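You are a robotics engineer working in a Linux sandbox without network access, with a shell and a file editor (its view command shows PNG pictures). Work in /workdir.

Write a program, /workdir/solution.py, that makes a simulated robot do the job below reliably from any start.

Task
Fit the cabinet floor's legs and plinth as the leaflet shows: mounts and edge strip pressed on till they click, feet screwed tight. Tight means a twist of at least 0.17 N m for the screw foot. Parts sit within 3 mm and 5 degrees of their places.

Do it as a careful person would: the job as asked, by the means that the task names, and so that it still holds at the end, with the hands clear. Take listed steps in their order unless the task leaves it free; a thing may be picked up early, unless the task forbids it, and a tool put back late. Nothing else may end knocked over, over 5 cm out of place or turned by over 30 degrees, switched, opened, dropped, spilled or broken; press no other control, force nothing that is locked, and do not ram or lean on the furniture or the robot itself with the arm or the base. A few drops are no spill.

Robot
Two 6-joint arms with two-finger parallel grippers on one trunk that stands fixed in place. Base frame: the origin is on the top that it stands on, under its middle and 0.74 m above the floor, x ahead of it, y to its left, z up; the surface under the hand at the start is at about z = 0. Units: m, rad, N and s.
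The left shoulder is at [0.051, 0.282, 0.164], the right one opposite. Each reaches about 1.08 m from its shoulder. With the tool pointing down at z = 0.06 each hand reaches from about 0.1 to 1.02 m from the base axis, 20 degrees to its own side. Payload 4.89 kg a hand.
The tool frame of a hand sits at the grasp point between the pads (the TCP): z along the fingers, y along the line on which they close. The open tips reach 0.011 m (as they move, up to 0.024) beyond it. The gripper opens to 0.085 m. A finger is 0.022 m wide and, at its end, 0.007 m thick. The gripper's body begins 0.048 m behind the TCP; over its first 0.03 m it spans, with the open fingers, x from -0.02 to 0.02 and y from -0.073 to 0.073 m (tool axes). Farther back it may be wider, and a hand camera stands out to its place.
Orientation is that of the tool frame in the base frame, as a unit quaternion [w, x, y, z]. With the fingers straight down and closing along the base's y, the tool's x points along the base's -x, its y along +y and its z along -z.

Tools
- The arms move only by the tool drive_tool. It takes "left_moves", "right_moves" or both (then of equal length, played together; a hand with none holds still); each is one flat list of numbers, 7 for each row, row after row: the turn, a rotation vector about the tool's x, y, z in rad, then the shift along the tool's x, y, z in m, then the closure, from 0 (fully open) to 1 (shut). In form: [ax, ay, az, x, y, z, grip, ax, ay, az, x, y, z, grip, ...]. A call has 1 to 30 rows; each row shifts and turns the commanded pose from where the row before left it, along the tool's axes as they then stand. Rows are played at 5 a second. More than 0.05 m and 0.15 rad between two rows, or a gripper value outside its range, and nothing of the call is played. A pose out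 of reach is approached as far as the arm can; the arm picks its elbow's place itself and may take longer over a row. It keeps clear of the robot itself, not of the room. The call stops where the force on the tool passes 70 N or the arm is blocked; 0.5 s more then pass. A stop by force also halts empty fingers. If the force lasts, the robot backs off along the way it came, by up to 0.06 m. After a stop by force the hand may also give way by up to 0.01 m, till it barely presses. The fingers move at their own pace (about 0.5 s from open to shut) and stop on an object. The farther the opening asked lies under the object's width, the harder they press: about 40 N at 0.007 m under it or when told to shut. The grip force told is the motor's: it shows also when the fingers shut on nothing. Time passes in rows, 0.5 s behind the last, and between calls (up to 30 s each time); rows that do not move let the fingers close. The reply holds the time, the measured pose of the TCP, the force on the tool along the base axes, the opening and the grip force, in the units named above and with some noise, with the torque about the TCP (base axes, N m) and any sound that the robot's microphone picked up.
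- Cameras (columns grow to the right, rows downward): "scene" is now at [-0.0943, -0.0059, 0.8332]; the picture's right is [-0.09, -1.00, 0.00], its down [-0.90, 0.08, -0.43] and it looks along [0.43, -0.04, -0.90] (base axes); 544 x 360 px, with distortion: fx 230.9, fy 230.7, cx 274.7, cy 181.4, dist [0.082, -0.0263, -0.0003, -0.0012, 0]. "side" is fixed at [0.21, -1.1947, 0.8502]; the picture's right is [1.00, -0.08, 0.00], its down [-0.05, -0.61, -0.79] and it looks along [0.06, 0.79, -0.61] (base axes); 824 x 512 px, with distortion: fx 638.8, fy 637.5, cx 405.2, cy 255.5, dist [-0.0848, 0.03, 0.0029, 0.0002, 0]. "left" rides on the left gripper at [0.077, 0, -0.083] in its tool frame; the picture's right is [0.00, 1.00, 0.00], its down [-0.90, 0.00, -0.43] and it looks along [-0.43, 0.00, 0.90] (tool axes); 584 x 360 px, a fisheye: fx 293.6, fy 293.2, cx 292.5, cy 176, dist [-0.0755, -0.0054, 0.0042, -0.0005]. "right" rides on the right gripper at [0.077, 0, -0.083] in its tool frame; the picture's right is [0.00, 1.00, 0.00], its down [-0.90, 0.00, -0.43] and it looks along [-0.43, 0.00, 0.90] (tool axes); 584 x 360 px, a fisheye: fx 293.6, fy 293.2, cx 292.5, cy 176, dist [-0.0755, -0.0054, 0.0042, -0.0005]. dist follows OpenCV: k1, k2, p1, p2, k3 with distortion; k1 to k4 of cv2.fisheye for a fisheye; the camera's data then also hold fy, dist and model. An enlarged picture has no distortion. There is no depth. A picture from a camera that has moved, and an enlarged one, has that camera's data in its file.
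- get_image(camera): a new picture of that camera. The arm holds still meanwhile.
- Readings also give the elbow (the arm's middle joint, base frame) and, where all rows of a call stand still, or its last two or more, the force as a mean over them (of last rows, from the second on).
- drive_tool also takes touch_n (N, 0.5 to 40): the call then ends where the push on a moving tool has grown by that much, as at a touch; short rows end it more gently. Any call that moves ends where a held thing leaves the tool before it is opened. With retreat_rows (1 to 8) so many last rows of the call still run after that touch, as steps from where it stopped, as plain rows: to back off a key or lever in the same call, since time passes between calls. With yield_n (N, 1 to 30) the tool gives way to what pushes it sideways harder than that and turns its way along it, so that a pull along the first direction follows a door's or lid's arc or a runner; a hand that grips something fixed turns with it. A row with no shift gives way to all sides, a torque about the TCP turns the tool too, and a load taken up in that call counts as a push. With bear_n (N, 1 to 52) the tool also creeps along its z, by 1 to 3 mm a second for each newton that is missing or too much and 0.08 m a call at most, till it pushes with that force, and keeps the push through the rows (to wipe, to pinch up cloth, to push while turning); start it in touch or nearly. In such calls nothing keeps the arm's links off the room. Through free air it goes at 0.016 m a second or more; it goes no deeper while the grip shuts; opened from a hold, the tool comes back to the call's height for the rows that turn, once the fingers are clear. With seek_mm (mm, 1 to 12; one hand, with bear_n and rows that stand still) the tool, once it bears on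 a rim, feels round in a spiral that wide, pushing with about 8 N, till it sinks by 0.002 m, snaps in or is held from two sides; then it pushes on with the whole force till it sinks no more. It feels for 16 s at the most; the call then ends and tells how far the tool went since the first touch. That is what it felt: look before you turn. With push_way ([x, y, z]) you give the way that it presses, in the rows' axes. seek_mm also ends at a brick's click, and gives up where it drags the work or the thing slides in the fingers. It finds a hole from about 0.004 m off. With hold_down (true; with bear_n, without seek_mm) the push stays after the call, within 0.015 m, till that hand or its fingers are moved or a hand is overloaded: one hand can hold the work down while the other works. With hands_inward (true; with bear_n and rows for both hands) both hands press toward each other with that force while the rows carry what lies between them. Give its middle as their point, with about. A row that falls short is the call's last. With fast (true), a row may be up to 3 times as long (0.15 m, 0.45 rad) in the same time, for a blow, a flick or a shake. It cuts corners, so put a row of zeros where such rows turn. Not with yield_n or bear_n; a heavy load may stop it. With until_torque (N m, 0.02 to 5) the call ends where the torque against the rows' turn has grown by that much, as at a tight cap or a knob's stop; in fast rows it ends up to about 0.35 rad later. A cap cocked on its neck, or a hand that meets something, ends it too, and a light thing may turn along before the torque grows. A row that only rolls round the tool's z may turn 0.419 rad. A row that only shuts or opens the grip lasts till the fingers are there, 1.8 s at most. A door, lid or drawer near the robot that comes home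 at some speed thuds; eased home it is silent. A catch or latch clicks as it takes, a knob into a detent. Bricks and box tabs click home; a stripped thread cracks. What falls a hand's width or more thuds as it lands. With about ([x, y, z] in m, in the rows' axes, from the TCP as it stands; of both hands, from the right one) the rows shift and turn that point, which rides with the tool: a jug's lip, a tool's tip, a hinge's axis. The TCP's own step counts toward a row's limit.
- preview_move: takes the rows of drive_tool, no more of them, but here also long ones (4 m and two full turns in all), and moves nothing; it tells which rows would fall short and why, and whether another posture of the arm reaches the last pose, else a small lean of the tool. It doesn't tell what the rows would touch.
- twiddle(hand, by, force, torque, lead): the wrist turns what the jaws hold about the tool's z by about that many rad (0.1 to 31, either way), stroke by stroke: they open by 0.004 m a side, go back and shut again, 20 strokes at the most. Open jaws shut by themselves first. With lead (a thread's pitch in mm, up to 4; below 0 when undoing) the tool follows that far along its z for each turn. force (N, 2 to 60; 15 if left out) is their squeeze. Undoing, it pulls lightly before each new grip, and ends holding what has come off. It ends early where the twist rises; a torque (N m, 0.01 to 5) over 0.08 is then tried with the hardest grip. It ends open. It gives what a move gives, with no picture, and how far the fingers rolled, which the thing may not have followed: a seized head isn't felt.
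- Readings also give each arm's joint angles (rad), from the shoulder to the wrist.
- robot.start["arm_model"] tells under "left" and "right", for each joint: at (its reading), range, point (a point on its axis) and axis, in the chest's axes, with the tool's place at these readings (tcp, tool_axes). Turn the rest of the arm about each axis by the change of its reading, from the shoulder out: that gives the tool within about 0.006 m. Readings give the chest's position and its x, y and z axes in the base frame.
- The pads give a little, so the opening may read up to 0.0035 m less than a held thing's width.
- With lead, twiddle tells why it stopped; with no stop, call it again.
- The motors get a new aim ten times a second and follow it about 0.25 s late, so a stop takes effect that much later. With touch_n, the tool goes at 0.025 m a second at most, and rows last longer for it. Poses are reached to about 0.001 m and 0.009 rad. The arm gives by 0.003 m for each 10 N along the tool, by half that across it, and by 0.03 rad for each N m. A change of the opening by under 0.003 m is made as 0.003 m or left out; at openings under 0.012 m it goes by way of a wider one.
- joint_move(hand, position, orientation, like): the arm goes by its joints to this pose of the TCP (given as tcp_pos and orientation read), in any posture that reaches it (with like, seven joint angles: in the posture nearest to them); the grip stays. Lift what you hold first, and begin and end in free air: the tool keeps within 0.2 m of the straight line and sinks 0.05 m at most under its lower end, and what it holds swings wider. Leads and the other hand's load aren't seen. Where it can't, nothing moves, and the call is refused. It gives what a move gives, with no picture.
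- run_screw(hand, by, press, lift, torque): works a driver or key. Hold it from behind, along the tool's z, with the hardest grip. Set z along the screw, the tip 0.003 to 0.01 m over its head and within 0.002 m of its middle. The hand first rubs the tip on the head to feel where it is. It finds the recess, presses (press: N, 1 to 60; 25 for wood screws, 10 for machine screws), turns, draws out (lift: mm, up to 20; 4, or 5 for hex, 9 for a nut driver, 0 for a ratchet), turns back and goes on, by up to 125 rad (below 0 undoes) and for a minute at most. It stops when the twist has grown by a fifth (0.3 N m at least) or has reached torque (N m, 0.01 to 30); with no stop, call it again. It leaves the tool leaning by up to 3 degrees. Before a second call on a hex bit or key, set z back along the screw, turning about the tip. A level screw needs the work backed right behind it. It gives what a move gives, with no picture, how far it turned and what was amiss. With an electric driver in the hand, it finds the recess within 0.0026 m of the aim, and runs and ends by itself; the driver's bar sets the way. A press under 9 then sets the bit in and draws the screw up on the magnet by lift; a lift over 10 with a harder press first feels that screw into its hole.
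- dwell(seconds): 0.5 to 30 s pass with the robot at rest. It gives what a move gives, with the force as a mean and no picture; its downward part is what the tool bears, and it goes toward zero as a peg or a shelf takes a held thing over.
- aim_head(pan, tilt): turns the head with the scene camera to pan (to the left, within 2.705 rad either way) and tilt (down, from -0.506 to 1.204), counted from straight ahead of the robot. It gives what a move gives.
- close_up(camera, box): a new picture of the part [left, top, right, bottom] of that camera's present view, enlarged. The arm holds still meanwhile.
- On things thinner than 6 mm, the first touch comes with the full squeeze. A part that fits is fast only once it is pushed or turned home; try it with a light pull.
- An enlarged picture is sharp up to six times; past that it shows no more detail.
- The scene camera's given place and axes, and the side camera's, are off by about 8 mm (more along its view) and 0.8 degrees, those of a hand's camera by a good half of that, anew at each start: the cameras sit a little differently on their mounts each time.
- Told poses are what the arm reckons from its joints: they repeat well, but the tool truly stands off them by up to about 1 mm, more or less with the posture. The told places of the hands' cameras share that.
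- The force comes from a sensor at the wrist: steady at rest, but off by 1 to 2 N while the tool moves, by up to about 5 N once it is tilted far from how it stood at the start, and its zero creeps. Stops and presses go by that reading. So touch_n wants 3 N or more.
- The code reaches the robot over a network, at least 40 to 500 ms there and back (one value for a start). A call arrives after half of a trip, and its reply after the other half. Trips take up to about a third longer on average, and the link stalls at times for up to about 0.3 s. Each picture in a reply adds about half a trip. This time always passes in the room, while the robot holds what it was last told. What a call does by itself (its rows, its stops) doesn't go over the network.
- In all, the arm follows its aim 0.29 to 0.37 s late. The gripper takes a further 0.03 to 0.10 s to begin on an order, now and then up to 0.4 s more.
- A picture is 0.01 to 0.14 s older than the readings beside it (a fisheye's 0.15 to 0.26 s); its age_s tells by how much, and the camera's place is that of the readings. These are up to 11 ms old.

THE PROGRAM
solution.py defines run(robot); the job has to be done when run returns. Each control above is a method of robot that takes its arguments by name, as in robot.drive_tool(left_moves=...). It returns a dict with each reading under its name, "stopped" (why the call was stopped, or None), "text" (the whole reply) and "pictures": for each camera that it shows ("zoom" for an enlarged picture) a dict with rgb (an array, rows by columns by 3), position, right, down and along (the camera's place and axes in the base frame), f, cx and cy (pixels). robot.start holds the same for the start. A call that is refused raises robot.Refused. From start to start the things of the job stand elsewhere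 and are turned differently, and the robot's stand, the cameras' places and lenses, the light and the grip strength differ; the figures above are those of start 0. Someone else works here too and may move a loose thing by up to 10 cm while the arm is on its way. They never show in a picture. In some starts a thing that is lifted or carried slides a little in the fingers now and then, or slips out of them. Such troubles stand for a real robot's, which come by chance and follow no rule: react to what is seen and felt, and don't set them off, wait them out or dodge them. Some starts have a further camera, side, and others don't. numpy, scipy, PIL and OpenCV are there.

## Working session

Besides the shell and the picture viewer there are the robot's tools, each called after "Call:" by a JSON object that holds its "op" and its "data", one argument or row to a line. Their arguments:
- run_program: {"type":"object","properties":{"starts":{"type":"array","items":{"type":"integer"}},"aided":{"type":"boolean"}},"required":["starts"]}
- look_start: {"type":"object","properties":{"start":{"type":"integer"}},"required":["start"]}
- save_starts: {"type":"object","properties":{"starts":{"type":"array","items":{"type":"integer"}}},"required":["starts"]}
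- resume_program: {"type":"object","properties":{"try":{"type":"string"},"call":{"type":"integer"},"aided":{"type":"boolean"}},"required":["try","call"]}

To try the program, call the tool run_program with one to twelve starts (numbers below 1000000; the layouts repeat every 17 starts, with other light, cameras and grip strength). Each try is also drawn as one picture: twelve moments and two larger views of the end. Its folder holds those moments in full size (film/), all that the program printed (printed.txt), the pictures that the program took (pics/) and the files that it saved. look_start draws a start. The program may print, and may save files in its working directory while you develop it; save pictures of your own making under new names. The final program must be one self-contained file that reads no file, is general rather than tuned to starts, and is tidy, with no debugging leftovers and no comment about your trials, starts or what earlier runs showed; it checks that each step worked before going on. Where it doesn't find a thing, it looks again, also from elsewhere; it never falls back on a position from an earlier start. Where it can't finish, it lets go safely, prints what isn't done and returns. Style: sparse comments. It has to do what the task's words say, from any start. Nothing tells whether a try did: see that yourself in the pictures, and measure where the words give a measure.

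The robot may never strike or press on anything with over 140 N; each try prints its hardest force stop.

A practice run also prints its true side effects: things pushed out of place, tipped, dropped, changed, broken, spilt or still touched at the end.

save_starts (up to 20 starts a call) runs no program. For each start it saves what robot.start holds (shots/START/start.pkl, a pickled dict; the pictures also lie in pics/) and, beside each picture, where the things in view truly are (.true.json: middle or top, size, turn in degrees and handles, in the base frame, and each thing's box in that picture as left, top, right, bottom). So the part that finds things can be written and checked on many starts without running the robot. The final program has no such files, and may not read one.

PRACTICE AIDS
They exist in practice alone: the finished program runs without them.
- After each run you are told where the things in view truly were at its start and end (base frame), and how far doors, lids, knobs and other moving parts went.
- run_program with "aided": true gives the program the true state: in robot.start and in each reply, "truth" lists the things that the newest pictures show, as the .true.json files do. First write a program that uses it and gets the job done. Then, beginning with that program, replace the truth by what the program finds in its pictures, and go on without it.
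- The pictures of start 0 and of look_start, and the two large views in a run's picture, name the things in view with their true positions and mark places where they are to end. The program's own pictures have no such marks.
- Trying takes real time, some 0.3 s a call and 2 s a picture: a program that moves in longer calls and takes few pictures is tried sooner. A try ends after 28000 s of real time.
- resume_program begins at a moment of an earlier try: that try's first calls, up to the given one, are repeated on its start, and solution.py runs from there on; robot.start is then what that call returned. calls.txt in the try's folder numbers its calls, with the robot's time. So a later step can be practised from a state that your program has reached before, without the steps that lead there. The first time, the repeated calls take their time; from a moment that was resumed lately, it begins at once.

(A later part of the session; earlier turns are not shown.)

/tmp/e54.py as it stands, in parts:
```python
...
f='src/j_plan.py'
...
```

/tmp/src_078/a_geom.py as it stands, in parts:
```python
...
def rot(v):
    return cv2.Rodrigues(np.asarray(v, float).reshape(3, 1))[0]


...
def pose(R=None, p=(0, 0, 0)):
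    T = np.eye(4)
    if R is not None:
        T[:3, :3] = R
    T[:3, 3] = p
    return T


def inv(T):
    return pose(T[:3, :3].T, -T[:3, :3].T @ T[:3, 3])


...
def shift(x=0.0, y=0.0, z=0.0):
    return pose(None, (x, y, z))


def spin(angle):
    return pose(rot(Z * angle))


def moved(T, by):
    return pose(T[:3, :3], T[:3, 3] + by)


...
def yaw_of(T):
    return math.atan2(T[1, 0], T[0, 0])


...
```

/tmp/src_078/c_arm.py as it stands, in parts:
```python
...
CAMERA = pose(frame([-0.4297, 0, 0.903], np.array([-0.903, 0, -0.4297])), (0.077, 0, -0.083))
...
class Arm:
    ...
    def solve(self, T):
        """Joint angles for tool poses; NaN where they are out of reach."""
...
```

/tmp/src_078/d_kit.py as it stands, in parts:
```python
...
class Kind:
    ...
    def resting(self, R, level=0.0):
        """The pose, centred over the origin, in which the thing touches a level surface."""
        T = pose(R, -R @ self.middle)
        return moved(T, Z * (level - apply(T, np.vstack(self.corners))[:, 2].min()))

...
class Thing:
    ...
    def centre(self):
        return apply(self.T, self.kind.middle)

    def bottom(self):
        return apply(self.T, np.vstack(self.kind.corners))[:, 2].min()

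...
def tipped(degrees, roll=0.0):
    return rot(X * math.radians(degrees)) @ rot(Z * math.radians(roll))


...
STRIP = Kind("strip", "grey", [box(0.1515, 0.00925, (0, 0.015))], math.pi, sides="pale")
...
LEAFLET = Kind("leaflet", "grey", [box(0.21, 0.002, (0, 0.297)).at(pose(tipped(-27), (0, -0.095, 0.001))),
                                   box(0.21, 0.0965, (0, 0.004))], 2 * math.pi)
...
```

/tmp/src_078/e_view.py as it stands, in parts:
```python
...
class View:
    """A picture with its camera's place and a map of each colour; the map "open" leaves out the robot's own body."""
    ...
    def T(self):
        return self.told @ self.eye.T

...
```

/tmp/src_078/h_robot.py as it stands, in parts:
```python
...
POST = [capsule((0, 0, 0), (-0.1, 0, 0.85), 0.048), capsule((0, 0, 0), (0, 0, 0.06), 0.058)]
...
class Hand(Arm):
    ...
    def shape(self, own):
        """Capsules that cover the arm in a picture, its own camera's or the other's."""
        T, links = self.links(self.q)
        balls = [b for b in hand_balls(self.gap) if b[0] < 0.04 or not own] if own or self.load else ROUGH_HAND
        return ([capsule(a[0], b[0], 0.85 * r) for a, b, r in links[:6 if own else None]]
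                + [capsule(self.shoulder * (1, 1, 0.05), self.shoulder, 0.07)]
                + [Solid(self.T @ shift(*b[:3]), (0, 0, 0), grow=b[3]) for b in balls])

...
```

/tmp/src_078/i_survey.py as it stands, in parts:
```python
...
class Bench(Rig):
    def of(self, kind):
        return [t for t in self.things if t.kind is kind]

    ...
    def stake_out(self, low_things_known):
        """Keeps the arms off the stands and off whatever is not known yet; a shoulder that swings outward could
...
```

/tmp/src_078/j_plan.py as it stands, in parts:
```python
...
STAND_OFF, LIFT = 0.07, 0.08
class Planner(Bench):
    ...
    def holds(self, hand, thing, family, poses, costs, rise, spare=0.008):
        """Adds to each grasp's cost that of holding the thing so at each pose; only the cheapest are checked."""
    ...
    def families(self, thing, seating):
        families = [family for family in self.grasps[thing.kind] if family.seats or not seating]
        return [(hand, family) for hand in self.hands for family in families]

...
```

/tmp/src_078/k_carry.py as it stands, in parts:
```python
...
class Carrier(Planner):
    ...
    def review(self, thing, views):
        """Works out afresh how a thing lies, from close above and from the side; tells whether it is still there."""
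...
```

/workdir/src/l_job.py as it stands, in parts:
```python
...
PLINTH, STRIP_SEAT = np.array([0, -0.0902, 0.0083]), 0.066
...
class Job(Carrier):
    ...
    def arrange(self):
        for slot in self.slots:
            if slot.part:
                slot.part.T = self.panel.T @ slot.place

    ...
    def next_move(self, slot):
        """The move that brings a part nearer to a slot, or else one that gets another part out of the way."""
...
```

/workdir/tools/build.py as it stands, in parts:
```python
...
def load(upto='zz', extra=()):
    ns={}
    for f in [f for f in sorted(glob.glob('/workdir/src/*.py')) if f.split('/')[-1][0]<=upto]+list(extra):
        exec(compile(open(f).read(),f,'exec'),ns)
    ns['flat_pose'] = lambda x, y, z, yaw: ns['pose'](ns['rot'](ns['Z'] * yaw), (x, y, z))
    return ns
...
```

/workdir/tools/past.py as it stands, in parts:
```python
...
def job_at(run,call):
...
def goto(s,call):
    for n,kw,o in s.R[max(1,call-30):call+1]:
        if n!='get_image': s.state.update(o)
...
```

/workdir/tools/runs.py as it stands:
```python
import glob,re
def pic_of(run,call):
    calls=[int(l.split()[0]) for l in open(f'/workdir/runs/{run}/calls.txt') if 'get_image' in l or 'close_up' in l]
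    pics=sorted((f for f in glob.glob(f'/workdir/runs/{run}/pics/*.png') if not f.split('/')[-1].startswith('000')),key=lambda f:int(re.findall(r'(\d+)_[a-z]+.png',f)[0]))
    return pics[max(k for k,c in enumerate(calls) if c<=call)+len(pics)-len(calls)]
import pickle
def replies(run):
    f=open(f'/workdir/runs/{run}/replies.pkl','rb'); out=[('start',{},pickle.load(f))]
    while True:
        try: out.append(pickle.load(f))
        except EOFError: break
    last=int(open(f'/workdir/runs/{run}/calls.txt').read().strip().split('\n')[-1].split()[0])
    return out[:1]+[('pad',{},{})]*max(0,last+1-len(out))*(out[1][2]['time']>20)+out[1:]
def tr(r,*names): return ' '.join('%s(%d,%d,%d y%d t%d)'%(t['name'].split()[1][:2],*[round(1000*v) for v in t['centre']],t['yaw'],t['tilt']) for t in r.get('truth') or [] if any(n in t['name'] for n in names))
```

```bash
cd /workdir && cat exp/drop.py; cat exp/dbg.py; cat tools/build.py; cat exp/resume.txt 2>/dev/null
```

```text
# development only: lets a foot, the board and the strip fall once on their way, to practise picking them up again
import random
FALLS = {}
_follow = Hand.follow
def follow(s, poses, rest=2):
    kind = s.load and s.load.kind
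    if kind in (FOOT, BOARD, STRIP):
        rnd = random.Random(int(1e4 * FIRST['left_tcp_pos'][0] + 1e3 * FIRST['pictures']['left']['f']) + (kind is STRIP) + 2 * (kind is FOOT))
        left = FALLS.setdefault(kind, rnd.choice([4, 5, 6, 7, 8, 10, 12] if kind in LONG else [6, 10, 12, 14, 16, 18]) if kind is STRIP or rnd.random() < 0.7 else -1)
        if 0 < left <= len(poses):
            FALLS[kind] = -1; s.play(poses[:left]); shut = s.opening
            s.grip(s.gap + 0.006, 2); s.grip(shut, 2); log('XDROP', kind.name, mm(s.T[:3, 3]), s.gap)
            raise Setback('dropped on purpose')
        FALLS[kind] = left - len(poses)
    return _follow(s, poses, rest)
Hand.follow = follow


# ================================================================ development only
import time, traceback, pickle
LOG = open('log.txt', 'w')
flat_pose = lambda x, y, z, yaw: pose(rot(Z * yaw), (x, y, z))
def log(*a): print('%5.0f' % Spy.now, '#%d' % Spy.calls, *a, file=LOG, flush=True)
mm = lambda v: '(' + ','.join('%.1f' % (1000 * x) for x in np.atleast_1d(v)) + ')'
dg = lambda a: '%.1f' % math.degrees(a)
NAMES = {'panel': 'cabinet', 'mount': 'leg mount', 'clip': 'plinth clip', 'foot': 'screw foot', 'board': 'plinth board', 'strip': 'plinth edge'}
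REC = open('replies.pkl', 'wb')
def bare(r): return {**r, 'pictures': {k: {a: b for a, b in p.items() if a != 'rgb'} for k, p in (r.get('pictures') or {}).items()}}
class Spy:
    now, calls, truth, last = 0.0, 0, [], ''
    def __init__(s, r): s.r, s.start, s.Refused = r, r.start, r.Refused
    def __getattr__(s, name):
        def call(**kw):
            out = getattr(s.r, name)(**kw); Spy.calls += 1; Spy.now = out.get('time', Spy.now)
            if name == 'get_image': Spy.truth = (Spy.truth if Spy.last == name else []) + (out.get('truth') or [])
            Spy.last = name; pickle.dump((name, kw, bare(out)), REC); REC.flush()
            if name == 'get_image' and out.get('heard'): log('     HEARD', out['heard'])
            if name == 'drive_tool':
                side = 'left' if 'left_moves' in kw else 'right'; opt = {k: v for k, v in kw.items() if 'moves' not in k and k != 'push_way'}
                if out.get('heard') or opt or out['stopped']:
                    log('    ', side[0], opt, len(kw[side + '_moves']) // 7, 'p', mm(out[side + '_tcp_pos']), 'F', out[side + '_force'], 'T', out[side + '_torque'], 'gap', out[side + '_finger_gap'], 'q5', out[side + '_joint angles'][6], 'HEARD ' + str(out['heard']) if out.get('heard') else '', (out['stopped'] or '')[:110])
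            return out
        return call
def err(t):
    c = [u for u in Spy.truth if u['name'].startswith(NAMES.get(t.kind.name, '?'))]
    if not c: return 'at ' + mm(t.centre())
    u = min(c, key=lambda u: np.linalg.norm(u['centre'] - t.centre()))
    T = flat_pose(0, 0, 0, math.radians(u['yaw'])) @ pose(tipped(u.get('tilt', 0)))
    yaw = wrap(yaw_of(t.T) - math.radians(u['yaw']), math.pi) if t.kind.period else 0
    return 'err %s yaw %s tilt %s/%s' % (mm(t.centre() - u['centre']), dg(yaw), dg(angle_between(t.T[:3, 2], Z)), u.get('tilt', 0))
def spy(cls, name, show):
    old = getattr(cls, name)
    def new(s, *a, **k):
        t = time.process_time()
        try: out = old(s, *a, **k)
        except Setback as e: log(name, 'SETBACK', e); raise
        except Exception: log(name, 'SETBACK XBUG', traceback.format_exc()); raise
        text = show(s, out, *a, **k)
        if text: log(name, text, '[%.1fs]' % (time.process_time() - t) if time.process_time() - t > 2 else '')
        return out
    setattr(cls, name, new)
ln = lambda T: round(math.degrees(angle_between(T[:3, 2], -Z)))
spy(Job, 'survey', lambda s, o: ' '.join('%s%d%s' % (t.kind.name[:2], 100 * t.score, mm(t.centre()).replace('.0', '')) for t in s.things))
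spy(Job, 'next_move', lambda s, m, *a: 'NONE' if not m else '%s %s %s cost %.1f w%d lean %d,%d %s to %s' % (m.hand.side, m.thing.kind.name, mm(m.thing.centre()), m.cost, 1000 * m.width, ln(m.thing.T @ m.grasp), ln(m.target @ m.grasp), 'FINAL' if m.final else 'detour', mm(m.target[:3, 3])))
spy(Job, 'inspect', lambda s, o, t, v: err(t))
spy(Job, 'take', lambda s, o, m: '%s gap %.1f' % (o, 1000 * m.hand.gap))
spy(Job, 'check_hold', lambda s, o, h, v: '%.2f %s hold %s' % (o, err(h.load), mm(inv(h.hold)[:3, 3])))
spy(Job, 'follow_panel', lambda s, o, v: '%s %s at %s %s' % (o, err(s.panel), mm(s.panel.T[:3, 3]), dg(yaw_of(s.panel.T))))
spy(Job, 'track_plinth', lambda s, o, v: '%.2f %s off %s lean %s' % (o, err(s.slots[-2].part), mm(s.slots[-2].place[:3, 3] - PLINTH), dg(-math.asin(s.slots[-2].place[1, 2]))))
spy(Job, 'relatch', lambda s, o, slot: '%s loose %d' % (mm(slot.part.centre()), s.unsnapped()))
spy(Job, 'low_side', lambda s, o, a: '' if o is None and not a else '%s %s' % (o, np.round(s.up, 3)))
spy(Job, 'level_panel', lambda s, o: '')
spy(Job, 'press_strip', lambda s, o: 'loose %d' % s.unsnapped())
spy(Job, 'lower', lambda s, o, *a: mm(o))
spy(Job, 'search', lambda s, o, k, *a, **kw: '' if o and not a else '%s %s' % (k.name, o))
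spy(Job, 'look', lambda s, o, p, *a, **k: '%s %s' % (mm(p), bool(o)))
spy(Job, 'watch', lambda s, o, h, *a: 'none' if len(o) < 2 else 'from %s in tool' % mm(inv(h.T)[:3, :3] @ ((o[1].T @ CAMERA)[:3, 3] - h.load.centre())))
spy(Job, 'stroke', lambda s, o, h, slot, a: '%s turned %.1f' % (o, slot.turned))
for _n in 'click_in', 'slide_on', 'drop_in', 'cap': spy(Job, _n, lambda s, o, h, slot: '%s h %s' % (o, mm(s.height(h, slot))))
def checkpoint(s):
    sol = lambda o: (o.T, o.half, o.corner, o.grow)
    pickle.dump(dict(things=[(t.kind.name.upper(), t.T, t.score) for t in s.things], top=sol(s.top), fixtures=[sol(f) for f in s.fixtures],
        slots=[(s.things.index(k.part) if k.part else None, k.place, k.done, k.turned) for k in s.slots], start=FIRST,
        hands=[(h.eye.T, h.eye.tone, h.opening, None) for h in s.hands], state=bare(s.state), calls=Spy.calls), open('ck_%d.pkl' % Spy.calls, 'wb'))
def restore(s, ck):
    s.things = [Thing(globals()[k], T, sc) for k, T, sc in ck['things']]; s.homes = {t.kind: t.T for t in s.things}; s.panel = s.of(PANEL)[0]
    s.top, s.fixtures = Solid(*ck['top']), [Solid(*f) for f in ck['fixtures']]; s.state.update(ck['state']); Spy.calls = ck['calls']
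    for k, (i, k.place, k.done, k.turned) in ((k, v) for k, v in zip(s.slots, ck['slots'])): k.part = None if i is None else s.things[i]
    if 'home' in ck: s.state.update(snaps=ck['home'], pops=0)
    for h, v in zip(s.hands, ck['hands']): h.eye.T, h.eye.tone, h.opening, _ = v; h.eye.casts = [h.eye.tone] * 7
spy(Job, 'fill', lambda s, o, slot: '======== %s %s loose %d' % (slot.kind.name, o, s.unsnapped()))
def truth_line(): 
    seen = {}
    for t in Spy.truth:
        if any(k in t['name'] for k in ('clip', 'board', 'panel', 'mount', 'strip')): seen[(t['name'].split()[1][:2], *[round(1000 * v) for v in t['centre']])] = t['tilt']
    return ' '.join('%s(%d,%d,%d t%d)' % (*k, v) for k, v in seen.items())
spy(Job, 'check', lambda s, o, slot: checkpoint(s) or '')
spy(Job, 'true_up', lambda s, o: '%s %s' % (s.upright, truth_line()))
spy(Job, 'straighten', lambda s, o, h: 'F %s h %s' % (np.round(s.panel.T[:3, :3].T @ (h.reading('force') - h.tare[0]), 1), mm((inv(s.panel.T) @ h.T @ h.hold)[:3, 3] - PLINTH)))
spy(Job, 'review', lambda s, o, t, v: '%s %s %s z %s' % (t.kind.name, o, err(t), np.round(t.T[:3, 2], 1)))
spy(Job, 'track', lambda s, o, v: '')
spy(Job, 'screw', lambda s, o, v: '')
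spy(Job, 'finish', lambda s, o: 'loose %d' % s.unsnapped())
spy(Job, 'recover', lambda s, o: '')
spy(Job, 'seat', lambda s, o, *a: '')
_run = run
def run(robot):
    global FIRST
    robot = Spy(robot); FIRST = robot.start
    if robot.start.get('time', 0) > 1:
        ck = pickle.load(open(open('/workdir/exp/resume.txt').read().strip(), 'rb')); FIRST = robot.start = ck['start']
        Job.survey = lambda s: restore(s, ck); _c = Job.check; c0 = ck['calls']
        Job.check = lambda s, slot: Spy.calls > c0 and _c(s, slot)
    pickle.dump(bare(robot.start), REC)
    try: _run(robot)
    except Exception: log(traceback.format_exc()); print(traceback.format_exc()[-600:])
    log('cpu', time.process_time())
import glob,sys
def source(extra=(), upto='zz'):
    files=[f for f in sorted(glob.glob('/workdir/src/*.py')) if f.split('/')[-1][0]<=upto]
    return ''.join(open(f).read() for f in files+list(extra))
def load(upto='zz', extra=()):
    ns={}
    for f in [f for f in sorted(glob.glob('/workdir/src/*.py')) if f.split('/')[-1][0]<=upto]+list(extra):
        exec(compile(open(f).read(),f,'exec'),ns)
    ns['flat_pose'] = lambda x, y, z, yaw: ns['pose'](ns['rot'](ns['Z'] * yaw), (x, y, z))
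    return ns
if __name__=='__main__':
    upto=sys.argv[1] if len(sys.argv)>1 else 'zz'
    open('/workdir/solution.py','w').write(source(sys.argv[2:],upto))
/workdir/runs/058_start131/ck_410.pkl
```

```bash
cd /workdir && python - <<'E'
import glob,re,collections
d=collections.defaultdict(list)
for r in sorted(glob.glob('runs/0[5-6]*_start*')):
    n=int(r.split('start')[1]); c=glob.glob(r+'/ck_*.pkl')
    if len(c)>=12: d[n%17].append(r[5:])
for k in sorted(d): print(k,d[k])
E
cat > exp/w1.py <<'E'
import sys; sys.path[:0]=['tools']
from past import *
import time
def state(run):
    cks=sorted(int(f.split('_')[-1][:-4]) for f in glob.glob(f'/workdir/runs/{run}/ck_*.pkl'))
    for c in cks:
        ck=pickle.load(open(f'/workdir/runs/{run}/ck_{c}.pkl','rb'))
        if ck['slots'][-2][2] and not ck['slots'][-1][2]: break
    s=job_at(run,c); s.homes={t.kind:t.T for t in s.things}; s.stake_out(True)
    s.strip.places=[s.board.place@shift(z=STRIP_SEAT)@spin(t) for t in (0,math.pi)]
    return s
if __name__=='__main__':
    s=state(sys.argv[1]); st=s.of(STRIP)[0]
    print(np.round(st.centre(),3), np.round(s.of(LEAFLET)[0].T[:3,3],3), math.degrees(yaw_of(s.of(LEAFLET)[0].T)))
    for roll in 90,-90:
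      for x in 0.504,0.49,0.47,0.44:
        st.T=moved(spin(math.radians(-92))@STRIP.resting(tipped(roll)),(x,-0.269,0))
        t=time.time(); m=s.next_move(s.strip)
        picks=[int(np.isfinite(s.holds(h,st,f,[st.T],f.cost,LIFT,0.012)).sum()) for h,f in s.families(st,False)]
        print(roll,x,np.round(st.T[:3,2],1),picks,m and (m.hand.side,round(m.cost,1),bool(m.sequel),m.final),'%.1fs'%(time.time()-t))
E
```

```text
0 ['051_start102', '057_start119', '062_start170']
1 ['056_start103', '057_start120', '058_start103', '062_start171']
2 ['050_start87', '051_start104', '051_start87', '057_start121', '058_start138']
3 ['050_start88', '051_start105', '057_start122']
4 ['050_start89', '051_start106', '051_start89', '057_start123', '058_start140']
5 ['050_start90', '051_start107', '057_start124']
6 ['050_start91', '056_start108', '057_start125', '058_start142']
7 ['050_start92', '056_start109', '057_start126', '058_start126', '062_start160']
8 ['050_start93', '056_start110', '057_start127']
9 ['050_start94', '056_start111', '057_start128', '058_start145', '062_start162']
10 ['050_start95', '051_start95', '056_start112', '057_start129']
11 ['050_start96', '056_start113', '057_start130', '058_start147', '062_start164']
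12 ['050_start97', '056_start114', '062_start165']
13 ['050_start98', '056_start115', '058_start132', '062_start166']
14 ['051_start99', '056_start116', '058_start133', '062_start167']
15 ['051_start100', '056_start117', '058_start134', '062_start168']
16 ['051_start101', '056_start118', '058_start135']
```

```bash
cd /workdir && OMP_NUM_THREADS=1 python exp/w1.py 057_start120; sed -n 1,190p src/c_arm.py
```

```text
[ 0.488 -0.269  0.008] [ 0.636 -0.102  0.   ] -88.55613633440606
90 0.504 [-1.  0.  0.] [0, 0, 10, 0, 0, 0] ('left', np.float64(8.8), True, True) 0.2s
90 0.49 [-1.  0.  0.] [0, 0, 10, 0, 0, 0] ('left', np.float64(8.8), True, True) 0.2s
90 0.47 [-1.  0.  0.] [0, 0, 10, 0, 0, 0] ('left', np.float64(8.8), True, True) 0.2s
90 0.44 [-1.  0.  0.] [0, 0, 12, 0, 0, 0] ('left', np.float64(8.8), True, True) 0.2s
-90 0.504 [ 1. -0.  0.] [0, 0, 10, 0, 0, 0] ('left', np.float64(8.9), True, True) 0.2s
-90 0.49 [ 1. -0.  0.] [0, 0, 10, 0, 0, 0] ('left', np.float64(8.9), True, True) 0.2s
-90 0.47 [ 1. -0.  0.] [0, 0, 10, 0, 0, 0] ('left', np.float64(8.9), True, True) 0.2s
-90 0.44 [ 1. -0.  0.] [0, 0, 12, 0, 0, 0] ('left', np.float64(8.9), True, True) 0.2s


# ---------------------------------------------------------------- the arms

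UPPER_ARM, FOREARM, SIDE_STEP, WRIST_LINK, TOOL_LENGTH = 0.425, 0.392, 0.134, 0.1, 0.242
FULL_GAP = 0.0852
CAMERA = pose(frame([-0.4297, 0, 0.903], np.array([-0.903, 0, -0.4297])), (0.077, 0, -0.083))


def tip_reach(gap):
    return 0.011 + math.sqrt(0.0575 ** 2 - (gap / 2 - 0.0057) ** 2) - 0.044


def hand_balls(gap):
    """Rows of x, y, z, radius and spare margin in the tool frame."""
    h, tip, swing = gap / 2, tip_reach(gap), 0.8 * (1 - gap / FULL_GAP)
    knuckle, heel = np.array([h + 0.0075, tip - 0.0445]), np.array([h + 0.0255, tip - 0.051])
    crank = np.array([0.0306, -0.0835]) + 0.0321 * heading(swing - 0.19)[:2]
    finger = [(x, h + 0.004, tip - z, 0.004, 0) for x in (-0.007, 0, 0.007) for z in np.arange(0.004, 0.036, 0.0075)]
    finger += [(x, h + y, tip - 0.001, 0.001, 0) for x in (-0.01, 0.01) for y in (0.001, 0.006)]
    finger += [(x, h + 0.008, tip - z, 0.005, 0) for x in (-0.004, 0.004) for z in (0.014, 0.024, 0.033)]
    finger += [(x, *knuckle, 0.008, 0.001) for x in (-0.0115, 0, 0.0115)]
    finger += [(x, *(knuckle + heel) / 2, 0.007, 0.001) for x in (-0.007, 0.007)]
    finger += [(x, *heel + t * (crank - heel), 0.008, 0.002) for x in (-0.007, 0.007) for t in (0, 0.33, 0.67, 1)]
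    finger += [(x, *knuckle + t * ((0.0132, -0.0775) - knuckle), 0.007, 0.001) for x in (-0.0125, 0.0125)
               for t in (0.25, 0.5)]
    finger += [(0, 0.022, -0.073, 0.022, 0.002), (-0.038, 0.01, -0.087, 0.018, 0.005),
               (-0.038, 0.01, -0.103, 0.018, 0.005)]
    body = [(0, 0, -0.07, 0.022, 0.002), (0, 0, -0.105, 0.04, 0.005), (0, 0, -0.14, 0.043, 0.005),
            (0.083, 0, -0.095, 0.022, 0.005), (0.052, 0, -0.108, 0.012, 0.005)]
    return np.vstack([finger, np.multiply(finger, (1, -1, 1, 1, 1)), body])


ROUGH_HAND = np.array([(0, 0, -0.14, 0.043), (0, 0, -0.1, 0.045), (0.083, 0, -0.095, 0.024), (-0.038, 0, -0.095, 0.026)]
                      + [(0, s * y, z, r) for s in (-1, 1)
                         for y, z, r in ((0.05, -0.08, 0.025), (0.045, -0.045, 0.03), (0.028, 0.0, 0.03))])


class Arm:
    """Kinematics in the elbow-up, wrist-out posture; q holds the six moving joints."""

    def __init__(self, side, start):
        model = start["arm_model"][side]
        self.sign = 1 if side == "left" else -1
        self.shoulder = np.add(start["chest position"], model["point"][0])
        self.low, self.high = np.delete(np.array(model["range"]), 2, 0).T + [[0.09], [-0.09]]
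        self.low[2], self.low[4], self.high[4] = 0.3, 0.35, math.pi - 0.35
        self.widest = self.low[0]

    def links(self, q):
        """The tool poses and, from the base outward, the links as (one end, other end, radius)."""
        q = np.atleast_2d(q)
        out = np.column_stack([np.cos(q[:, 0]), -self.sign * np.sin(q[:, 0]), np.zeros(len(q))])
        inner = -self.sign * np.cross(Z, out)
        tipped = lambda a: np.sin(a)[:, None] * out + np.cos(a)[:, None] * Z
        pitch = q[:, 1] + q[:, 2] - q[:, 3]
        shoulder = self.shoulder + 0 * out
        elbow = shoulder + UPPER_ARM * tipped(q[:, 1])
        wrist = elbow + FOREARM * tipped(q[:, 1] + q[:, 2])
        link = tipped(pitch + math.pi / 2)
        hub = wrist + SIDE_STEP * inner + WRIST_LINK * link
        z = np.cos(q[:, 4:5]) * inner - np.sin(q[:, 4:5]) * tipped(pitch)
        x = self.sign * np.sin(q[:, 5:6]) * np.cross(z, link) - np.cos(q[:, 5:6]) * link
        T = np.tile(np.eye(4), (len(q), 1, 1))
        T[:, :3] = np.stack([x, np.cross(z, x), z, hub + TOOL_LENGTH * z], -1)
        upper, fore = 0.138 * inner, 0.007 * inner
        return T, [(shoulder + upper, shoulder + upper + 0.14 * (elbow - shoulder), 0.087),
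                   (shoulder - 0.13 * Z, shoulder + 0.012 * Z, 0.072),
                   (shoulder + upper, elbow + upper, 0.052),
                   (elbow + fore, elbow + upper, 0.085),
                   (elbow + fore, wrist + fore, 0.045),
                   (wrist + fore, wrist + fore + 0.1 * (elbow - wrist), 0.068),
                   (wrist + 0.05 * inner, wrist + SIDE_STEP * inner, 0.045),
                   (hub - 0.11 * link, hub + 0.005 * link, 0.043),
                   (hub - 0.026 * z, hub + 0.08 * z, 0.043)]

    def tool(self, q):
        return self.links(q)[0][0]

    def solve(self, T):
        """Joint angles for tool poses; NaN where they are out of reach."""
        T = np.reshape(T, (-1, 4, 4))
        x, z = T[:, :3, 0], T[:, :3, 2]
        hub = T[:, :3, 3] - TOOL_LENGTH * z - self.shoulder
        dot = lambda a, b: (a * b).sum(1)
        with np.errstate(invalid="ignore"):
            away = np.hypot(hub[:, 0], hub[:, 1])
            turn = wrap(np.arctan2(hub[:, 1], hub[:, 0]) + self.sign * np.arcsin(SIDE_STEP / away))
            out = np.column_stack([np.cos(turn), np.sin(turn), np.zeros(len(T))])
            swing = np.arccos(np.clip(dot(z, -self.sign * np.cross(Z, out)), -1, 1))
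            pitch = np.arctan2(-dot(z, out), -z[:, 2])
            r, h = dot(hub, out) - WRIST_LINK * np.cos(pitch), hub[:, 2] + WRIST_LINK * np.sin(pitch)
            bend = np.arccos((r * r + h * h - UPPER_ARM ** 2 - FOREARM ** 2) / (2 * UPPER_ARM * FOREARM))
            lift = np.arctan2(r, h) - np.arctan2(FOREARM * np.sin(bend), UPPER_ARM + FOREARM * np.cos(bend))
            link = np.cos(pitch)[:, None] * out - np.sin(pitch)[:, None] * Z
            roll = np.arctan2(self.sign * dot(x, np.cross(z, link)), -dot(x, link))
            q = np.column_stack([-self.sign * turn, lift, bend, lift + bend - pitch, swing, roll])
            q[~((q >= self.low) & (q <= self.high)).all(1) | (away < 0.16)] = np.nan
        return q

    def body(self, q, hand=True):
        T, links = self.links(q)
        solids = [capsule(a[0], b[0], r) for a, b, r in links]
        solids.append(cylinder(0.077, (0, 0.1), *self.shoulder[:2]))
        if hand:
            solids += [Solid(T[0] @ shift(*b[:3]), (0, 0, 0), grow=b[3]) for b in ROUGH_HAND]
        return solids

    def clearance(self, q, solids, balls, most=0.03):
        """Least free distance of arm and hand from the solids and from the arm itself, per posture."""
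        q = np.reshape(q, (-1, 6))
        out = np.full(len(q), -1.0)
        ok = np.flatnonzero(~np.isnan(q).any(1))
        if not len(ok):
            return out
        T, links = self.links(q[ok])
        place = lambda b: b[:, :3] @ T[:, :3, :3].transpose(0, 2, 1) + T[:, None, :3, 3]
        beads = [a[:, None] + (b - a)[:, None] * np.linspace(first, 1, n)[:, None]
                 for (a, b, _), first, n in zip(links, (0, 0, 0.3, 0, 0, 0, 0, 0, 0), (3, 0, 6, 3, 9, 2, 3, 4, 4))]
        sizes = [np.full(b.shape[1], link[2]) for b, link in zip(beads, links)]
        free = np.minimum(gaps(solids, place(balls), balls[:, 3] + balls[:, 4], most).min(1),
                          gaps(solids, np.hstack(beads[1:]), np.hstack(sizes[1:]) + 0.008, most).min(1))
        hub = T[:, :2, 3] - TOOL_LENGTH * T[:, :2, 2] - self.shoulder[:2]
        musts = [gaps(solids, beads[0], sizes[0], 0.01).min(1) - 0.003,
                 hub[:, 0] * np.cos(q[ok, 0]) - self.sign * hub[:, 1] * np.sin(q[ok, 0]) - 0.07]
        rough = balls[(balls[:, 3] > 0.0075) | (balls[:, 3] < 0.002)]
        pts, radii = np.hstack([place(rough)] + beads[5:]), np.hstack([rough[:, 3]] + sizes[5:])
        for k, (a, b, r) in enumerate(links[:6]):
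            n = len(radii) if k < 3 else len(rough)
            rel, along = pts[:, :n] - a[:, None], (b - a)[:, None]
            rel -= np.clip(rel @ along.transpose(0, 2, 1) / (along * along).sum(-1, keepdims=True), 0, 1) * along
            musts.append((np.sqrt(np.einsum("ijk,ijk->ij", rel, rel)) - radii[:n]).min(1) - r - 0.006)
        out[ok] = np.minimum(free, np.where(np.min(musts, 0) > 0, most, np.min(musts, 0)))
        return out

    def route(self, a, b, solids, balls, margin=0.02):
        """A list of postures from a to b whose straight joins are free, or None."""
        weight = np.array([1, 1, 0.8, 0.4, 0.4, 0.2])
        length = lambda p, q: np.linalg.norm((q - p) * weight, axis=-1)
        ends = np.minimum(self.clearance([a, b], solids, balls) - 0.003, margin)

        def free_part(p, q):
            way = p + (q - p) * np.linspace(0, 1, 2 + int(length(p, q) / 0.025))[1:, None]
            need = np.minimum(margin, np.minimum(ends[0] + 0.04 * length(a, way), ends[1] + 0.04 * length(b, way)))
            hit = np.flatnonzero(self.clearance(way, solids, balls) < need)
            return way[:hit[0] if len(hit) else None], not len(hit)

        if free_part(a, b)[1]:
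            return [a, b]
        rng = np.random.default_rng(0)
        trees = [[(a, None)], [(b, None)]]

        def grow(tree, aim):
            node = min(tree, key=lambda n: length(n[0], aim))
            way, whole = free_part(node[0], aim)
            if whole or len(way) > 3:
                tree.append((way[-1 if whole else -2], node))
            return whole

        def branch(node):
            return [node[0]] + branch(node[1]) if node else []

        for n in range(240):
            near = (a, b)[n % 2] + (b - a) * (0.5 - n % 2) * rng.uniform(0, 2) * (n > 5)
            aim = self.solve(moved(self.tool(near), Z * rng.uniform(0.05, 0.3)))[0]
            if n > 20 or np.isnan(aim[0]):
                aim = np.where(np.isnan(aim), near, aim) + rng.normal(size=6) * min(0.6, n / 100) / np.sqrt(weight)
            grow(trees[n % 2], np.clip(aim, self.low, self.high))
            if grow(trees[1 - n % 2], trees[n % 2][-1][0]):
                break
        else:
            return None
        path = branch(trees[0][-1])[::-1] + branch(trees[1][-1])[1:]
        for _ in range(25):
            i, j = sorted(rng.integers(0, len(path) - 1, 2))
            p, q = (path[k] + (path[k + 1] - path[k]) * rng.random() ** power for k, power in ((i, 2), (j, 0.5)))
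            if i < j and free_part(p, q)[1]:
                path = path[:i + 1] + [p, q] + path[j + 1:]
        return path

    def trace(self, path, step=0.047, turn=0.14):
        """Tool poses, one a row, along a list of postures."""
        fine = np.vstack([p + (q - p) * np.linspace(0, 1, 2 + int(np.abs(q - p).max() / 0.01))[1:, None]
                          for p, q in zip([path[0]] + path, path)])
        T = self.links(fine)[0]
        moves = np.linalg.norm(np.diff(T[:, :3, 3], axis=0), axis=1) / step
        turns = np.arccos(np.clip(((T[1:, :3, :3] * T[:-1, :3, :3]).sum((1, 2)) - 1) / 2, -1, 1)) / turn
        used = np.r_[0, np.cumsum(np.max([moves, turns, np.abs(np.diff(fine, axis=0)).max(1) / 0.22], 0) + 1e-9)]
        marks = np.linspace(0, used[-1], 2 + int(used[-1]))[1:]
        return list(self.links(np.column_stack([np.interp(marks, used, c) for c in fine.T]))[0])
```

```bash
cd /workdir && cat exp/u1.py; cat src/h_robot.py | sed -n 120,268p; python tools/build.py zz exp/dbg.py
```

```text
import sys; sys.path[:0]=['/workdir/tools','/workdir/exp']
from c4 import *
s=surveyed(sys.argv[1]); known=[t for t in s.things if t.kind is not STRIP]
true=truth_at(s,len(s.R)-1,STRIP)[0]; print('true',true.centre(),[h.eye.tone for h in s.hands])
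for T in spots(STRIP,s.views,s.top,known,1): print('spot',T[:3,3],np.degrees(yaw_of(T)))
for fallen in False,True:
    for t in find(STRIP,s.views,s.top,known,1,fallen): print(fallen,t.centre(),t.score,t.backing,t.T[:3,2])
V=facing_views(true,s.views)[:6]
t=refine(true,V,s.top,known); print('refine true',t.centre(),t.score,t.backing, Layers(STRIP,V,s.top,known,t.centre(),0).best([moved(t.T,t.centre()*(-1,-1,0))])[0])
for v in V:
    uv=v.project(apply(true.T,level_grid((0,0,0.015),0.004,(30,0))))[0]; ok=v.shows('open',uv[None])[0]>0.9
    rgb=sample(v.rgb,uv[None])[0][ok]/256.
    if len(rgb):
        l=np.log(rgb+4); print(v.T[:3,3],np.median(rgb,0),'l,a,b',np.median(np.c_[l[:,1],l[:,0]-l[:,1],l[:,1]-l[:,2]],0)-v.eye.tone,'grey',v.shows('grey',uv[None])[0][ok].mean())
save([draw(v,[]) for v in V[:3]]+[v.maps['grey'][...,None].repeat(3,2) for v in V[:3]]+[draw(v,[]) for v in V[3:]]+[v.maps['grey'][...,None].repeat(3,2) for v in V[3:]],3,(500,308))
        way_out, self.exit = self.exit, None
        self.follow(line(self.T, way_out, 0.02, 0.12))

    def dropped(self):
        return self.gap < self.opening + 0.002

    def push(self):
        """The force on the tool, in its own axes."""
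        return self.T[:3, :3].T @ (self.reading("force") - self.tare[0])

    def press(self, force, way, rows=5, **options):
        return self.rows([np.zeros(6)] * rows, bear_n=force, push_way=(self.T[:3, :3].T @ way).tolist(), **options)

    def zero(self):
        self.tare = np.array([self.reading("force"), self.reading("torque")])

    def twist(self):
        """The torque against a roll of the tool."""
        return (self.tare[1] - self.reading("torque")) @ self.T[:3, 2]

    def relax(self):
        """Takes back the arm's spring, so that the hand stays where it is but no longer pushes."""
        for _ in range(3):
            if np.linalg.norm(self.push()) < 3:
                break
            self.rows([(0, 0, 0, *self.push() * GIVE / 2)] * 2 + [np.zeros(6)] * 2)

    def shape(self, own):
        """Capsules that cover the arm in a picture, its own camera's or the other's."""
        T, links = self.links(self.q)
        balls = [b for b in hand_balls(self.gap) if b[0] < 0.04 or not own] if own or self.load else ROUGH_HAND
        return ([capsule(a[0], b[0], 0.85 * r) for a, b, r in links[:6 if own else None]]
                + [capsule(self.shoulder * (1, 1, 0.05), self.shoulder, 0.07)]
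                + [Solid(self.T @ shift(*b[:3]), (0, 0, 0), grow=b[3]) for b in balls])

    def picture(self):
        picture = self.listen(self.robot.get_image(camera=self.side))["pictures"][self.side]
        return View(picture, self.T @ CAMERA, self.eye, POST + self.shape(True) + self.other.shape(False))


def look_turns():
    around = np.arange(8) * math.pi / 4
    ways = [-Z] + [math.sin(lean) * heading(a) - math.cos(lean) * Z for lean in (0.42, 0.8) for a in around]
    return np.array([frame(way, np.cross(way, X + 0.1 * Y)) @ rot(Z * a) for way in ways for a in around])


LOOK_TURNS = look_turns()


class Rig:
    """Both arms among the things on the bench."""

    def __init__(self, robot):
        self.state = dict(robot.start, snaps=0, pops=0)
        self.hands = [Hand(side, robot, self.state) for side in ("left", "right")]
        self.hands[0].other, self.hands[1].other = self.hands[::-1]
        self.things, self.fixtures, self.views, self.homes = [], [], [], {}

    def solids(self, hand, but=()):
        things = [t for t in self.things if t not in but and t is not hand.load]
        return ROOM + self.fixtures + hand.other.base() + [s for t in things for s in t.solids()]

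    def blockers(self, but=()):
        return [s for t in self.things if t not in but for s in t.solids()]

    def drive(self, hand, q):
        if np.abs(q - hand.q).max() < 0.01:
            return True
        path = hand.route(hand.q, q, self.solids(hand) + hand.other.occupied(hand.other.q), hand.balls())
        if path:
            hand.sweep(hand.trace(path))
        return bool(path)

    def park(self, hand, taken=()):
        """Folds an arm up, clear of the solids that are given."""
        parks = np.array([(turn, lift, bend, lift + bend, math.pi / 2, np.clip(hand.q[5], -1.6, 1.6))
                          for lift, bend in ((-0.7, 1.75), (-0.3, 1.5)) for turn in np.arange(-1.8, 1.7, 0.3)])
        solids = self.solids(hand)
        room = hand.clearance(parks, solids + list(taken) + hand.other.occupied(hand.other.q), hand.balls())
        parks = parks[(room > 0.025) & (parks[:, 0] >= hand.low[0])]
        effort = np.abs(parks[:, 0] - hand.q[0]) + 0.7 * np.abs(parks[:, 0] + 0.5) + parks[:, 1]
        sweeps = hand.q + (parks[:, None] - hand.q) * np.linspace(0.2, 1, 9)[:, None]
        sweeps[..., 1:] = parks[:, None, 1:]
        blocked = hand.clearance(sweeps.reshape(-1, 6), solids, hand.balls()).reshape(-1, 9).min(1) < 0
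        return any(self.drive(hand, parks[k]) for k in np.argsort(effort + 10 * blocked)[:4])

    def make_room(self, hand, postures, may_stay=True):
        """Gets the other arm clear of these postures."""
        other, taken = hand.other, [s for q in postures for s in hand.occupied(q)]
        if other.load:
            return hand.clearance(postures, other.occupied(other.q), hand.balls()).min() > 0.02
        return may_stay and other.clearance(other.q, taken, other.balls())[0] > 0.025 or self.park(other, taken)

    def travel(self, hand, q, later=()):
        needed = [q, *later]
        for second_try in False, True:
            if second_try and not self.park(hand):
                break
            between = [hand.q + (q - hand.q) * t for t in (0.3, 0.5, 0.7)]
            if self.make_room(hand, needed + between) or self.make_room(hand, needed):
                if self.drive(hand, q) or self.make_room(hand, needed, False) and self.drive(hand, q):
                    return
        raise NoWay(f"the {hand.side} arm found no free way")

    def vantages(self, hand, point, distance, solids, turns=LOOK_TURNS, lowest=0.55):
        """Free postures whose camera faces a point, with the camera's direction from the point."""
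        T = np.tile(np.eye(4), (len(turns), 1, 1))
        back = -turns @ CAMERA[:3, 2]
        T[:, :3, :3], T[:, :3, 3] = turns, point + distance * back - turns @ CAMERA[:3, 3]
        q = hand.solve(T)
        free = (hand.clearance(q, solids, hand.balls()) > 0.018) & (back[:, 2] > lowest) & hand.can_swing(q, solids)
        return q[free], back[free]

    def look(self, point, distance, hands=None, unlike=(), but=(), turns=LOOK_TURNS):
        """A picture of a point from the handiest free place, if possible not from where other views were taken."""
        options = []
        for hand in hands or self.hands:
            solids = self.solids(hand) + (hand.other.occupied(hand.other.q) if hand.other.load else [])
            for far in distance, distance + 0.08:
                for q, back in zip(*self.vantages(hand, point, far, solids, turns)):
                    near = min([angle_between(back, v.T[:3, 3] - point) for v in unlike], default=1)
                    cost = hand.effort(q) + 8 * (far - distance) + 8 * max(0.6 - near, 0) + 3 * (1 - back[2])
                    options.append((cost, hand, q))
        tries = 0
        for _, hand, q in sorted(options, key=lambda o: o[0]):
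            around = point + ring(0.02, 0.015, 4)
            camera = (hand.tool(q) @ CAMERA)[:3, 3]
            screens = self.solids(hand, but) + hand.body(q, False)[:6]
            screens += hand.other.body(hand.other.q) if hand.other.load else []
            if hidden(around, camera, screens).sum() > 1:
                continue
            try:
                self.travel(hand, q)
                return self.note(hand.picture())
            except NoWay:
                tries += 1
                if tries > 2:
                    break
        return None

    def go(self, hand, T, later=()):
        postures = hand.solve([T, *later])
        if np.isnan(postures).any():
            raise NoWay(f"a pose is out of the {hand.side} arm's reach")
        self.travel(hand, postures[0], postures[1:])

    def note(self, view):
        self.views.append(view)
        return view
```

Call:
{"op": "run_program", "data": {
  "starts": [239],
  "aided": true
}}

```text
start 239: the program ran to its end; ended at 1181 s after 605 calls; force stops 0; side effects: none; picture: runs/080_start239/film.png
truly, at the start (base frame, m): cabinet floor panel middle [0.228, -0.171, 0.012], turned -13.0 degrees; plinth clip middle [0.479, 0.163, 0.015], turned 53.0 degrees; plinth clip middle [0.513, -0.504, 0.015], turned -83.0 degrees; plinth board middle [0.34, 0.06, 0.047], turned 0.0 degrees; leg mount middle [0.344, 0.301, 0.02], turned 1.0 degrees; screw foot middle [0.108, 0.225, 0.028], turned 17.0 degrees; leg mount middle [0.298, -0.362, 0.02], turned 89.0 degrees; screw foot middle [0.192, -0.579, 0.028], turned 51.0 degrees; leg mount middle [0.444, 0.28, 0.02], turned -171.0 degrees; screw foot middle [0.196, 0.158, 0.028], turned 142.0 degrees; leg mount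 middle [0.195, -0.359, 0.02], turned -73.0 degrees; screw foot middle [0.343, -0.594, 0.028], turned 52.0 degrees; plinth edge strip middle [0.488, -0.268, 0.008], turned -92.0 degrees; leaflet middle [0.633, -0.103, 0.133], turned -89.0 degrees; taped screw carton middle [0.71, -0.7, 0.03], turned -98.0 degrees
truly, at the end (base frame, m): cabinet floor panel middle [0.23, -0.172, 0.012], turned -13.0 degrees; plinth clip middle [0.317, -0.261, 0.041], turned -14.0 degrees; plinth clip middle [0.112, -0.214, 0.041], turned -14.0 degrees; plinth board middle [0.21, -0.261, 0.069], turned -13.0 degrees; leg mount middle [0.139, -0.098, 0.041], turned -14.0 degrees; screw foot middle [0.321, -0.246, 0.083], turned -47.0 degrees; leg mount middle [0.321, -0.246, 0.041], turned 166.0 degrees; screw foot middle [0.116, -0.199, 0.083], turned -16.0 degrees; leg mount middle [0.344, -0.145, 0.041], turned -14.0 degrees; screw foot middle [0.344, -0.145, 0.083], turned 107.0 degrees; leg mount middle [0.116, -0.199, 0.041], turned 166.0 degrees; screw foot middle [0.139, -0.098, 0.083], turned 165.0 degrees; plinth edge strip middle [0.209, -0.262, 0.103], turned 167.0 degrees
All parts are fitted.
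```

```bash
cd /workdir && python tools/build.py && cat > exp/w2.py <<'E'
import sys,json; sys.path[:0]=['tools','exp']
from w1 import *
s=state('080_start239'); st=s.of(STRIP)[0]
off={}
for h in s.hands:
    p=s.R[0][2]['pictures'][h.side]; r=s.R[0][2]
    off[h.side]=None
def view(c):
    f=pic_of('079_start239',c); j=json.load(open(f[:-4]+'.json')); side=f.split('_')[-1][:-4]; h=s.hands[side=='right']
    C=np.eye(4); C[:3,:3]=np.array([j['right'],j['down'],j['along']]).T; C[:3,3]=j['position']
    k=next(k for k in range(len(s.R)-1,0,-1) if s.R[k][0]=='get_image' and s.R[k][1]['camera']==side)
    keep=dict(s.state); goto(s,k); p=s.R[k][2]['pictures'][side]; o=np.array(p['position'])-(h.T@CAMERA)[:3,3]; s.state.update(keep)
    C[:3,3]-=o; T=C@inv(CAMERA); q=h.solve(T)[0]
    from scipy.spatial.transform import Rotation as Ro
    x,y,z,w=Ro.from_matrix(T[:3,:3]).as_quat()
    s.state.update({side+'_tcp_pos':T[:3,3],side+'_orientation':[w,x,y,z],side+'_joint angles':np.insert(q,2,0),side+'_finger_gap':0.0108})
    p=dict(p); p['rgb']=cv2.imread(f)[:,:,::-1]
    return View(p,h.T@CAMERA,h.eye,POST+h.shape(True))
if __name__=='__main__':
  st.T=moved(spin(math.radians(-92))@STRIP.resting(tipped(90)),(0.504,-0.269,0))
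  for cs in (533,535,537),(539,541,543),(545,547,549),(575,577,579),(579,581,583):
    V=[view(c) for c in cs]
    ok=s.review(st,V)
    m=s.next_move(s.strip)
    picks=[int(np.isfinite(s.holds(h,st,f,[st.T],f.cost,LIFT,0.012)).sum()) for h,f in s.families(st,False)]
    print(cs,ok,np.round(st.centre(),4),np.round(st.T[:3,2],2),np.round(st.T[:3,0],3),'bottom %.4f'%st.bottom(),picks,m and (m.hand.side,round(m.cost,1),bool(m.sequel)))
E
OMP_NUM_THREADS=1 python exp/w2.py; grep -a "twist\|stroke True" -B1 runs/080_start239/log.txt | cut -c1-220 | head -20
```

```text
(533, 535, 537) True [ 0.5045 -0.2685  0.0087] [ 1.   -0.04  0.  ] [-0.041 -0.999  0.001] bottom -0.0007 [0, 0, 10, 0, 0, 0] ('left', np.float64(9.2), True)
(539, 541, 543) True [ 0.5046 -0.2682  0.0092] [ 1.   -0.04  0.  ] [-0.04  -0.999  0.   ] bottom -0.0001 [0, 0, 10, 0, 0, 0] ('left', np.float64(9.1), True)
(545, 547, 549) True [ 0.504  -0.2684  0.0095] [ 1.   -0.04  0.  ] [-0.04  -0.999 -0.001] bottom 0.0001 [0, 0, 10, 0, 0, 0] ('left', np.float64(9.0), True)
(575, 577, 579) True [ 0.504  -0.2686  0.0096] [ 1.   -0.04  0.  ] [-0.04  -0.999 -0.002] bottom 0.0001 [0, 0, 10, 0, 0, 0] ('left', np.float64(9.0), True)
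(579, 581, 583) True [ 0.5042 -0.2683  0.0095] [ 1.   -0.04  0.  ] [-0.042 -0.999  0.001] bottom 0.0001 [0, 0, 10, 0, 0, 0] ('left', np.float64(9.0), True)
  567 #280      r {'bear_n': 10} 4 p (342.7,-144.0,110.8) F [-2.2, -1.7, 11.5] T [-0.05, 0.12, 0.28] gap 0.0515 q5 -1.908  
  567 #280 stroke True turned 18.6 
--
  672 #331      r {'bear_n': 10} 4 p (138.1,-96.3,107.5) F [-3.4, -1.5, 9.0] T [0.01, -0.01, 0.3] gap 0.0515 q5 -1.873  
  672 #331 stroke True turned 18.6 
--
  805 #396      r {'bear_n': 10} 4 p (320.0,-245.9,110.9) F [-3.2, -1.1, 11.8] T [0.01, 0.07, 0.26] gap 0.0512 q5 -1.936  
  805 #396 stroke True turned 18.6 
--
  946 #460      l {'bear_n': 10} 4 p (114.6,-197.7,103.5) F [-0.8, 3.0, 11.2] T [0.04, 0.05, 0.28] gap 0.0509 q5 1.946  
  946 #460 stroke True turned 18.5 
```

```bash
cd /workdir && cat > exp/w3.py <<'E'
import sys,json; sys.path[:0]=['tools','exp']
from w2 import *
st.T=moved(spin(math.radians(-92))@STRIP.resting(tipped(-90)),(0.504,-0.269,0))
print('q before',[np.round(h.q,2) for h in s.hands], 'lean',math.degrees(math.asin(s.board.place[1,2])))
P0=s.panel.T.copy()
def report(tag):
    targets=[s.panel.T@p for p in s.strip.places]; rise=s.strip.entry+0.06; seating=s.grasps[STRIP][0]
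    ends=[int(np.isfinite(s.holds(h,st,seating,targets,seating.cost,rise)).sum()) for h in s.hands]
    m=s.next_move(s.strip); print(tag,'ends',ends,m and (m.hand.side,round(m.cost,1),bool(m.sequel),m.sequel and m.sequel.final))
report('080')
view(513); view(537); print([np.round(h.q,2) for h in s.hands]); report('079 arms')
for d in (-0.001,0.002),(-0.002,0.001),(0,-0.002):
  s.panel.T=moved(P0,(*d,0))
  for lean in 0,0.12,0.15:
    s.board.place=shift(*PLINTH)@pose(rot(X*lean),(0,0,-0.002*(lean>0))); s.strip.places=[s.board.place@shift(z=STRIP_SEAT)@spin(t) for t in (0,math.pi)]; s.arrange(); report((d,lean))
E
OMP_NUM_THREADS=1 python exp/w3.py; sed -n 1,120p src/h_robot.py | grep -n "def can_swing" -A14
```

```text
q before [array([ 1.1 ,  0.41,  1.35,  1.77,  1.57, -1.15]), array([ 2.55, -0.4 ,  2.01,  0.91,  1.98,  1.78])] lean -5.690366557601763
080 ends [108, 2] ('left', np.float64(9.0), True, True)
[array([ 0.99,  1.05,  0.74,  1.69,  1.98, -0.51]), array([ 2.55, -0.39,  2.  ,  0.9 ,  1.98,  1.78])]
079 arms ends [108, 2] ('left', np.float64(9.0), True, True)
((-0.001, 0.002), 0) ends [108, 10] ('right', np.float64(4.9), True, True)
((-0.001, 0.002), 0.12) ends [128, 10] ('left', np.float64(7.1), True, True)
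((-0.001, 0.002), 0.15) ends [136, 10] ('left', np.float64(6.2), True, True)
((-0.002, 0.001), 0) ends [108, 10] ('right', np.float64(4.9), True, True)
((-0.002, 0.001), 0.12) ends [128, 10] ('left', np.float64(7.1), True, True)
((-0.002, 0.001), 0.15) ends [136, 10] ('left', np.float64(6.2), True, True)
((0, -0.002), 0) ends [106, 6] ('right', np.float64(4.9), True, True)
((0, -0.002), 0.12) ends [128, 10] ('left', np.float64(7.1), True, True)
((0, -0.002), 0.15) ends [136, 10] ('left', np.float64(6.2), True, True)
56:    def can_swing(self, q, solids):
57-        """Whether the shoulder can turn to each posture without its low housing meeting something on the way."""
58-        turns = np.arange(self.low[0], self.high[0], 0.02)
59-        centres, _, radius = self.links(np.outer(turns, np.eye(6)[0]))[1][0]
60-        barred = turns[(gaps(solids, centres, radius, 0.01) < 0.003) & (np.abs(turns - self.q[0]) > 0.1)]
61-        return ~((barred - self.q[0]) * (barred - q[:, :1]) < 0).any(1)
62-
63-    def listen(self, reply):
64-        """Counts the sounds of push fits: a part snaps or clicks as it takes and pops as it comes loose."""
65-        words = re.findall(r"[a-z]+", str(reply.get("heard") or ""))
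66-        self.state["snaps"] += words.count("snap") + words.count("click")
67-        self.state["pops"] += words.count("pop")
68-        return reply
69-
70-    def rows(self, steps, **options):
```

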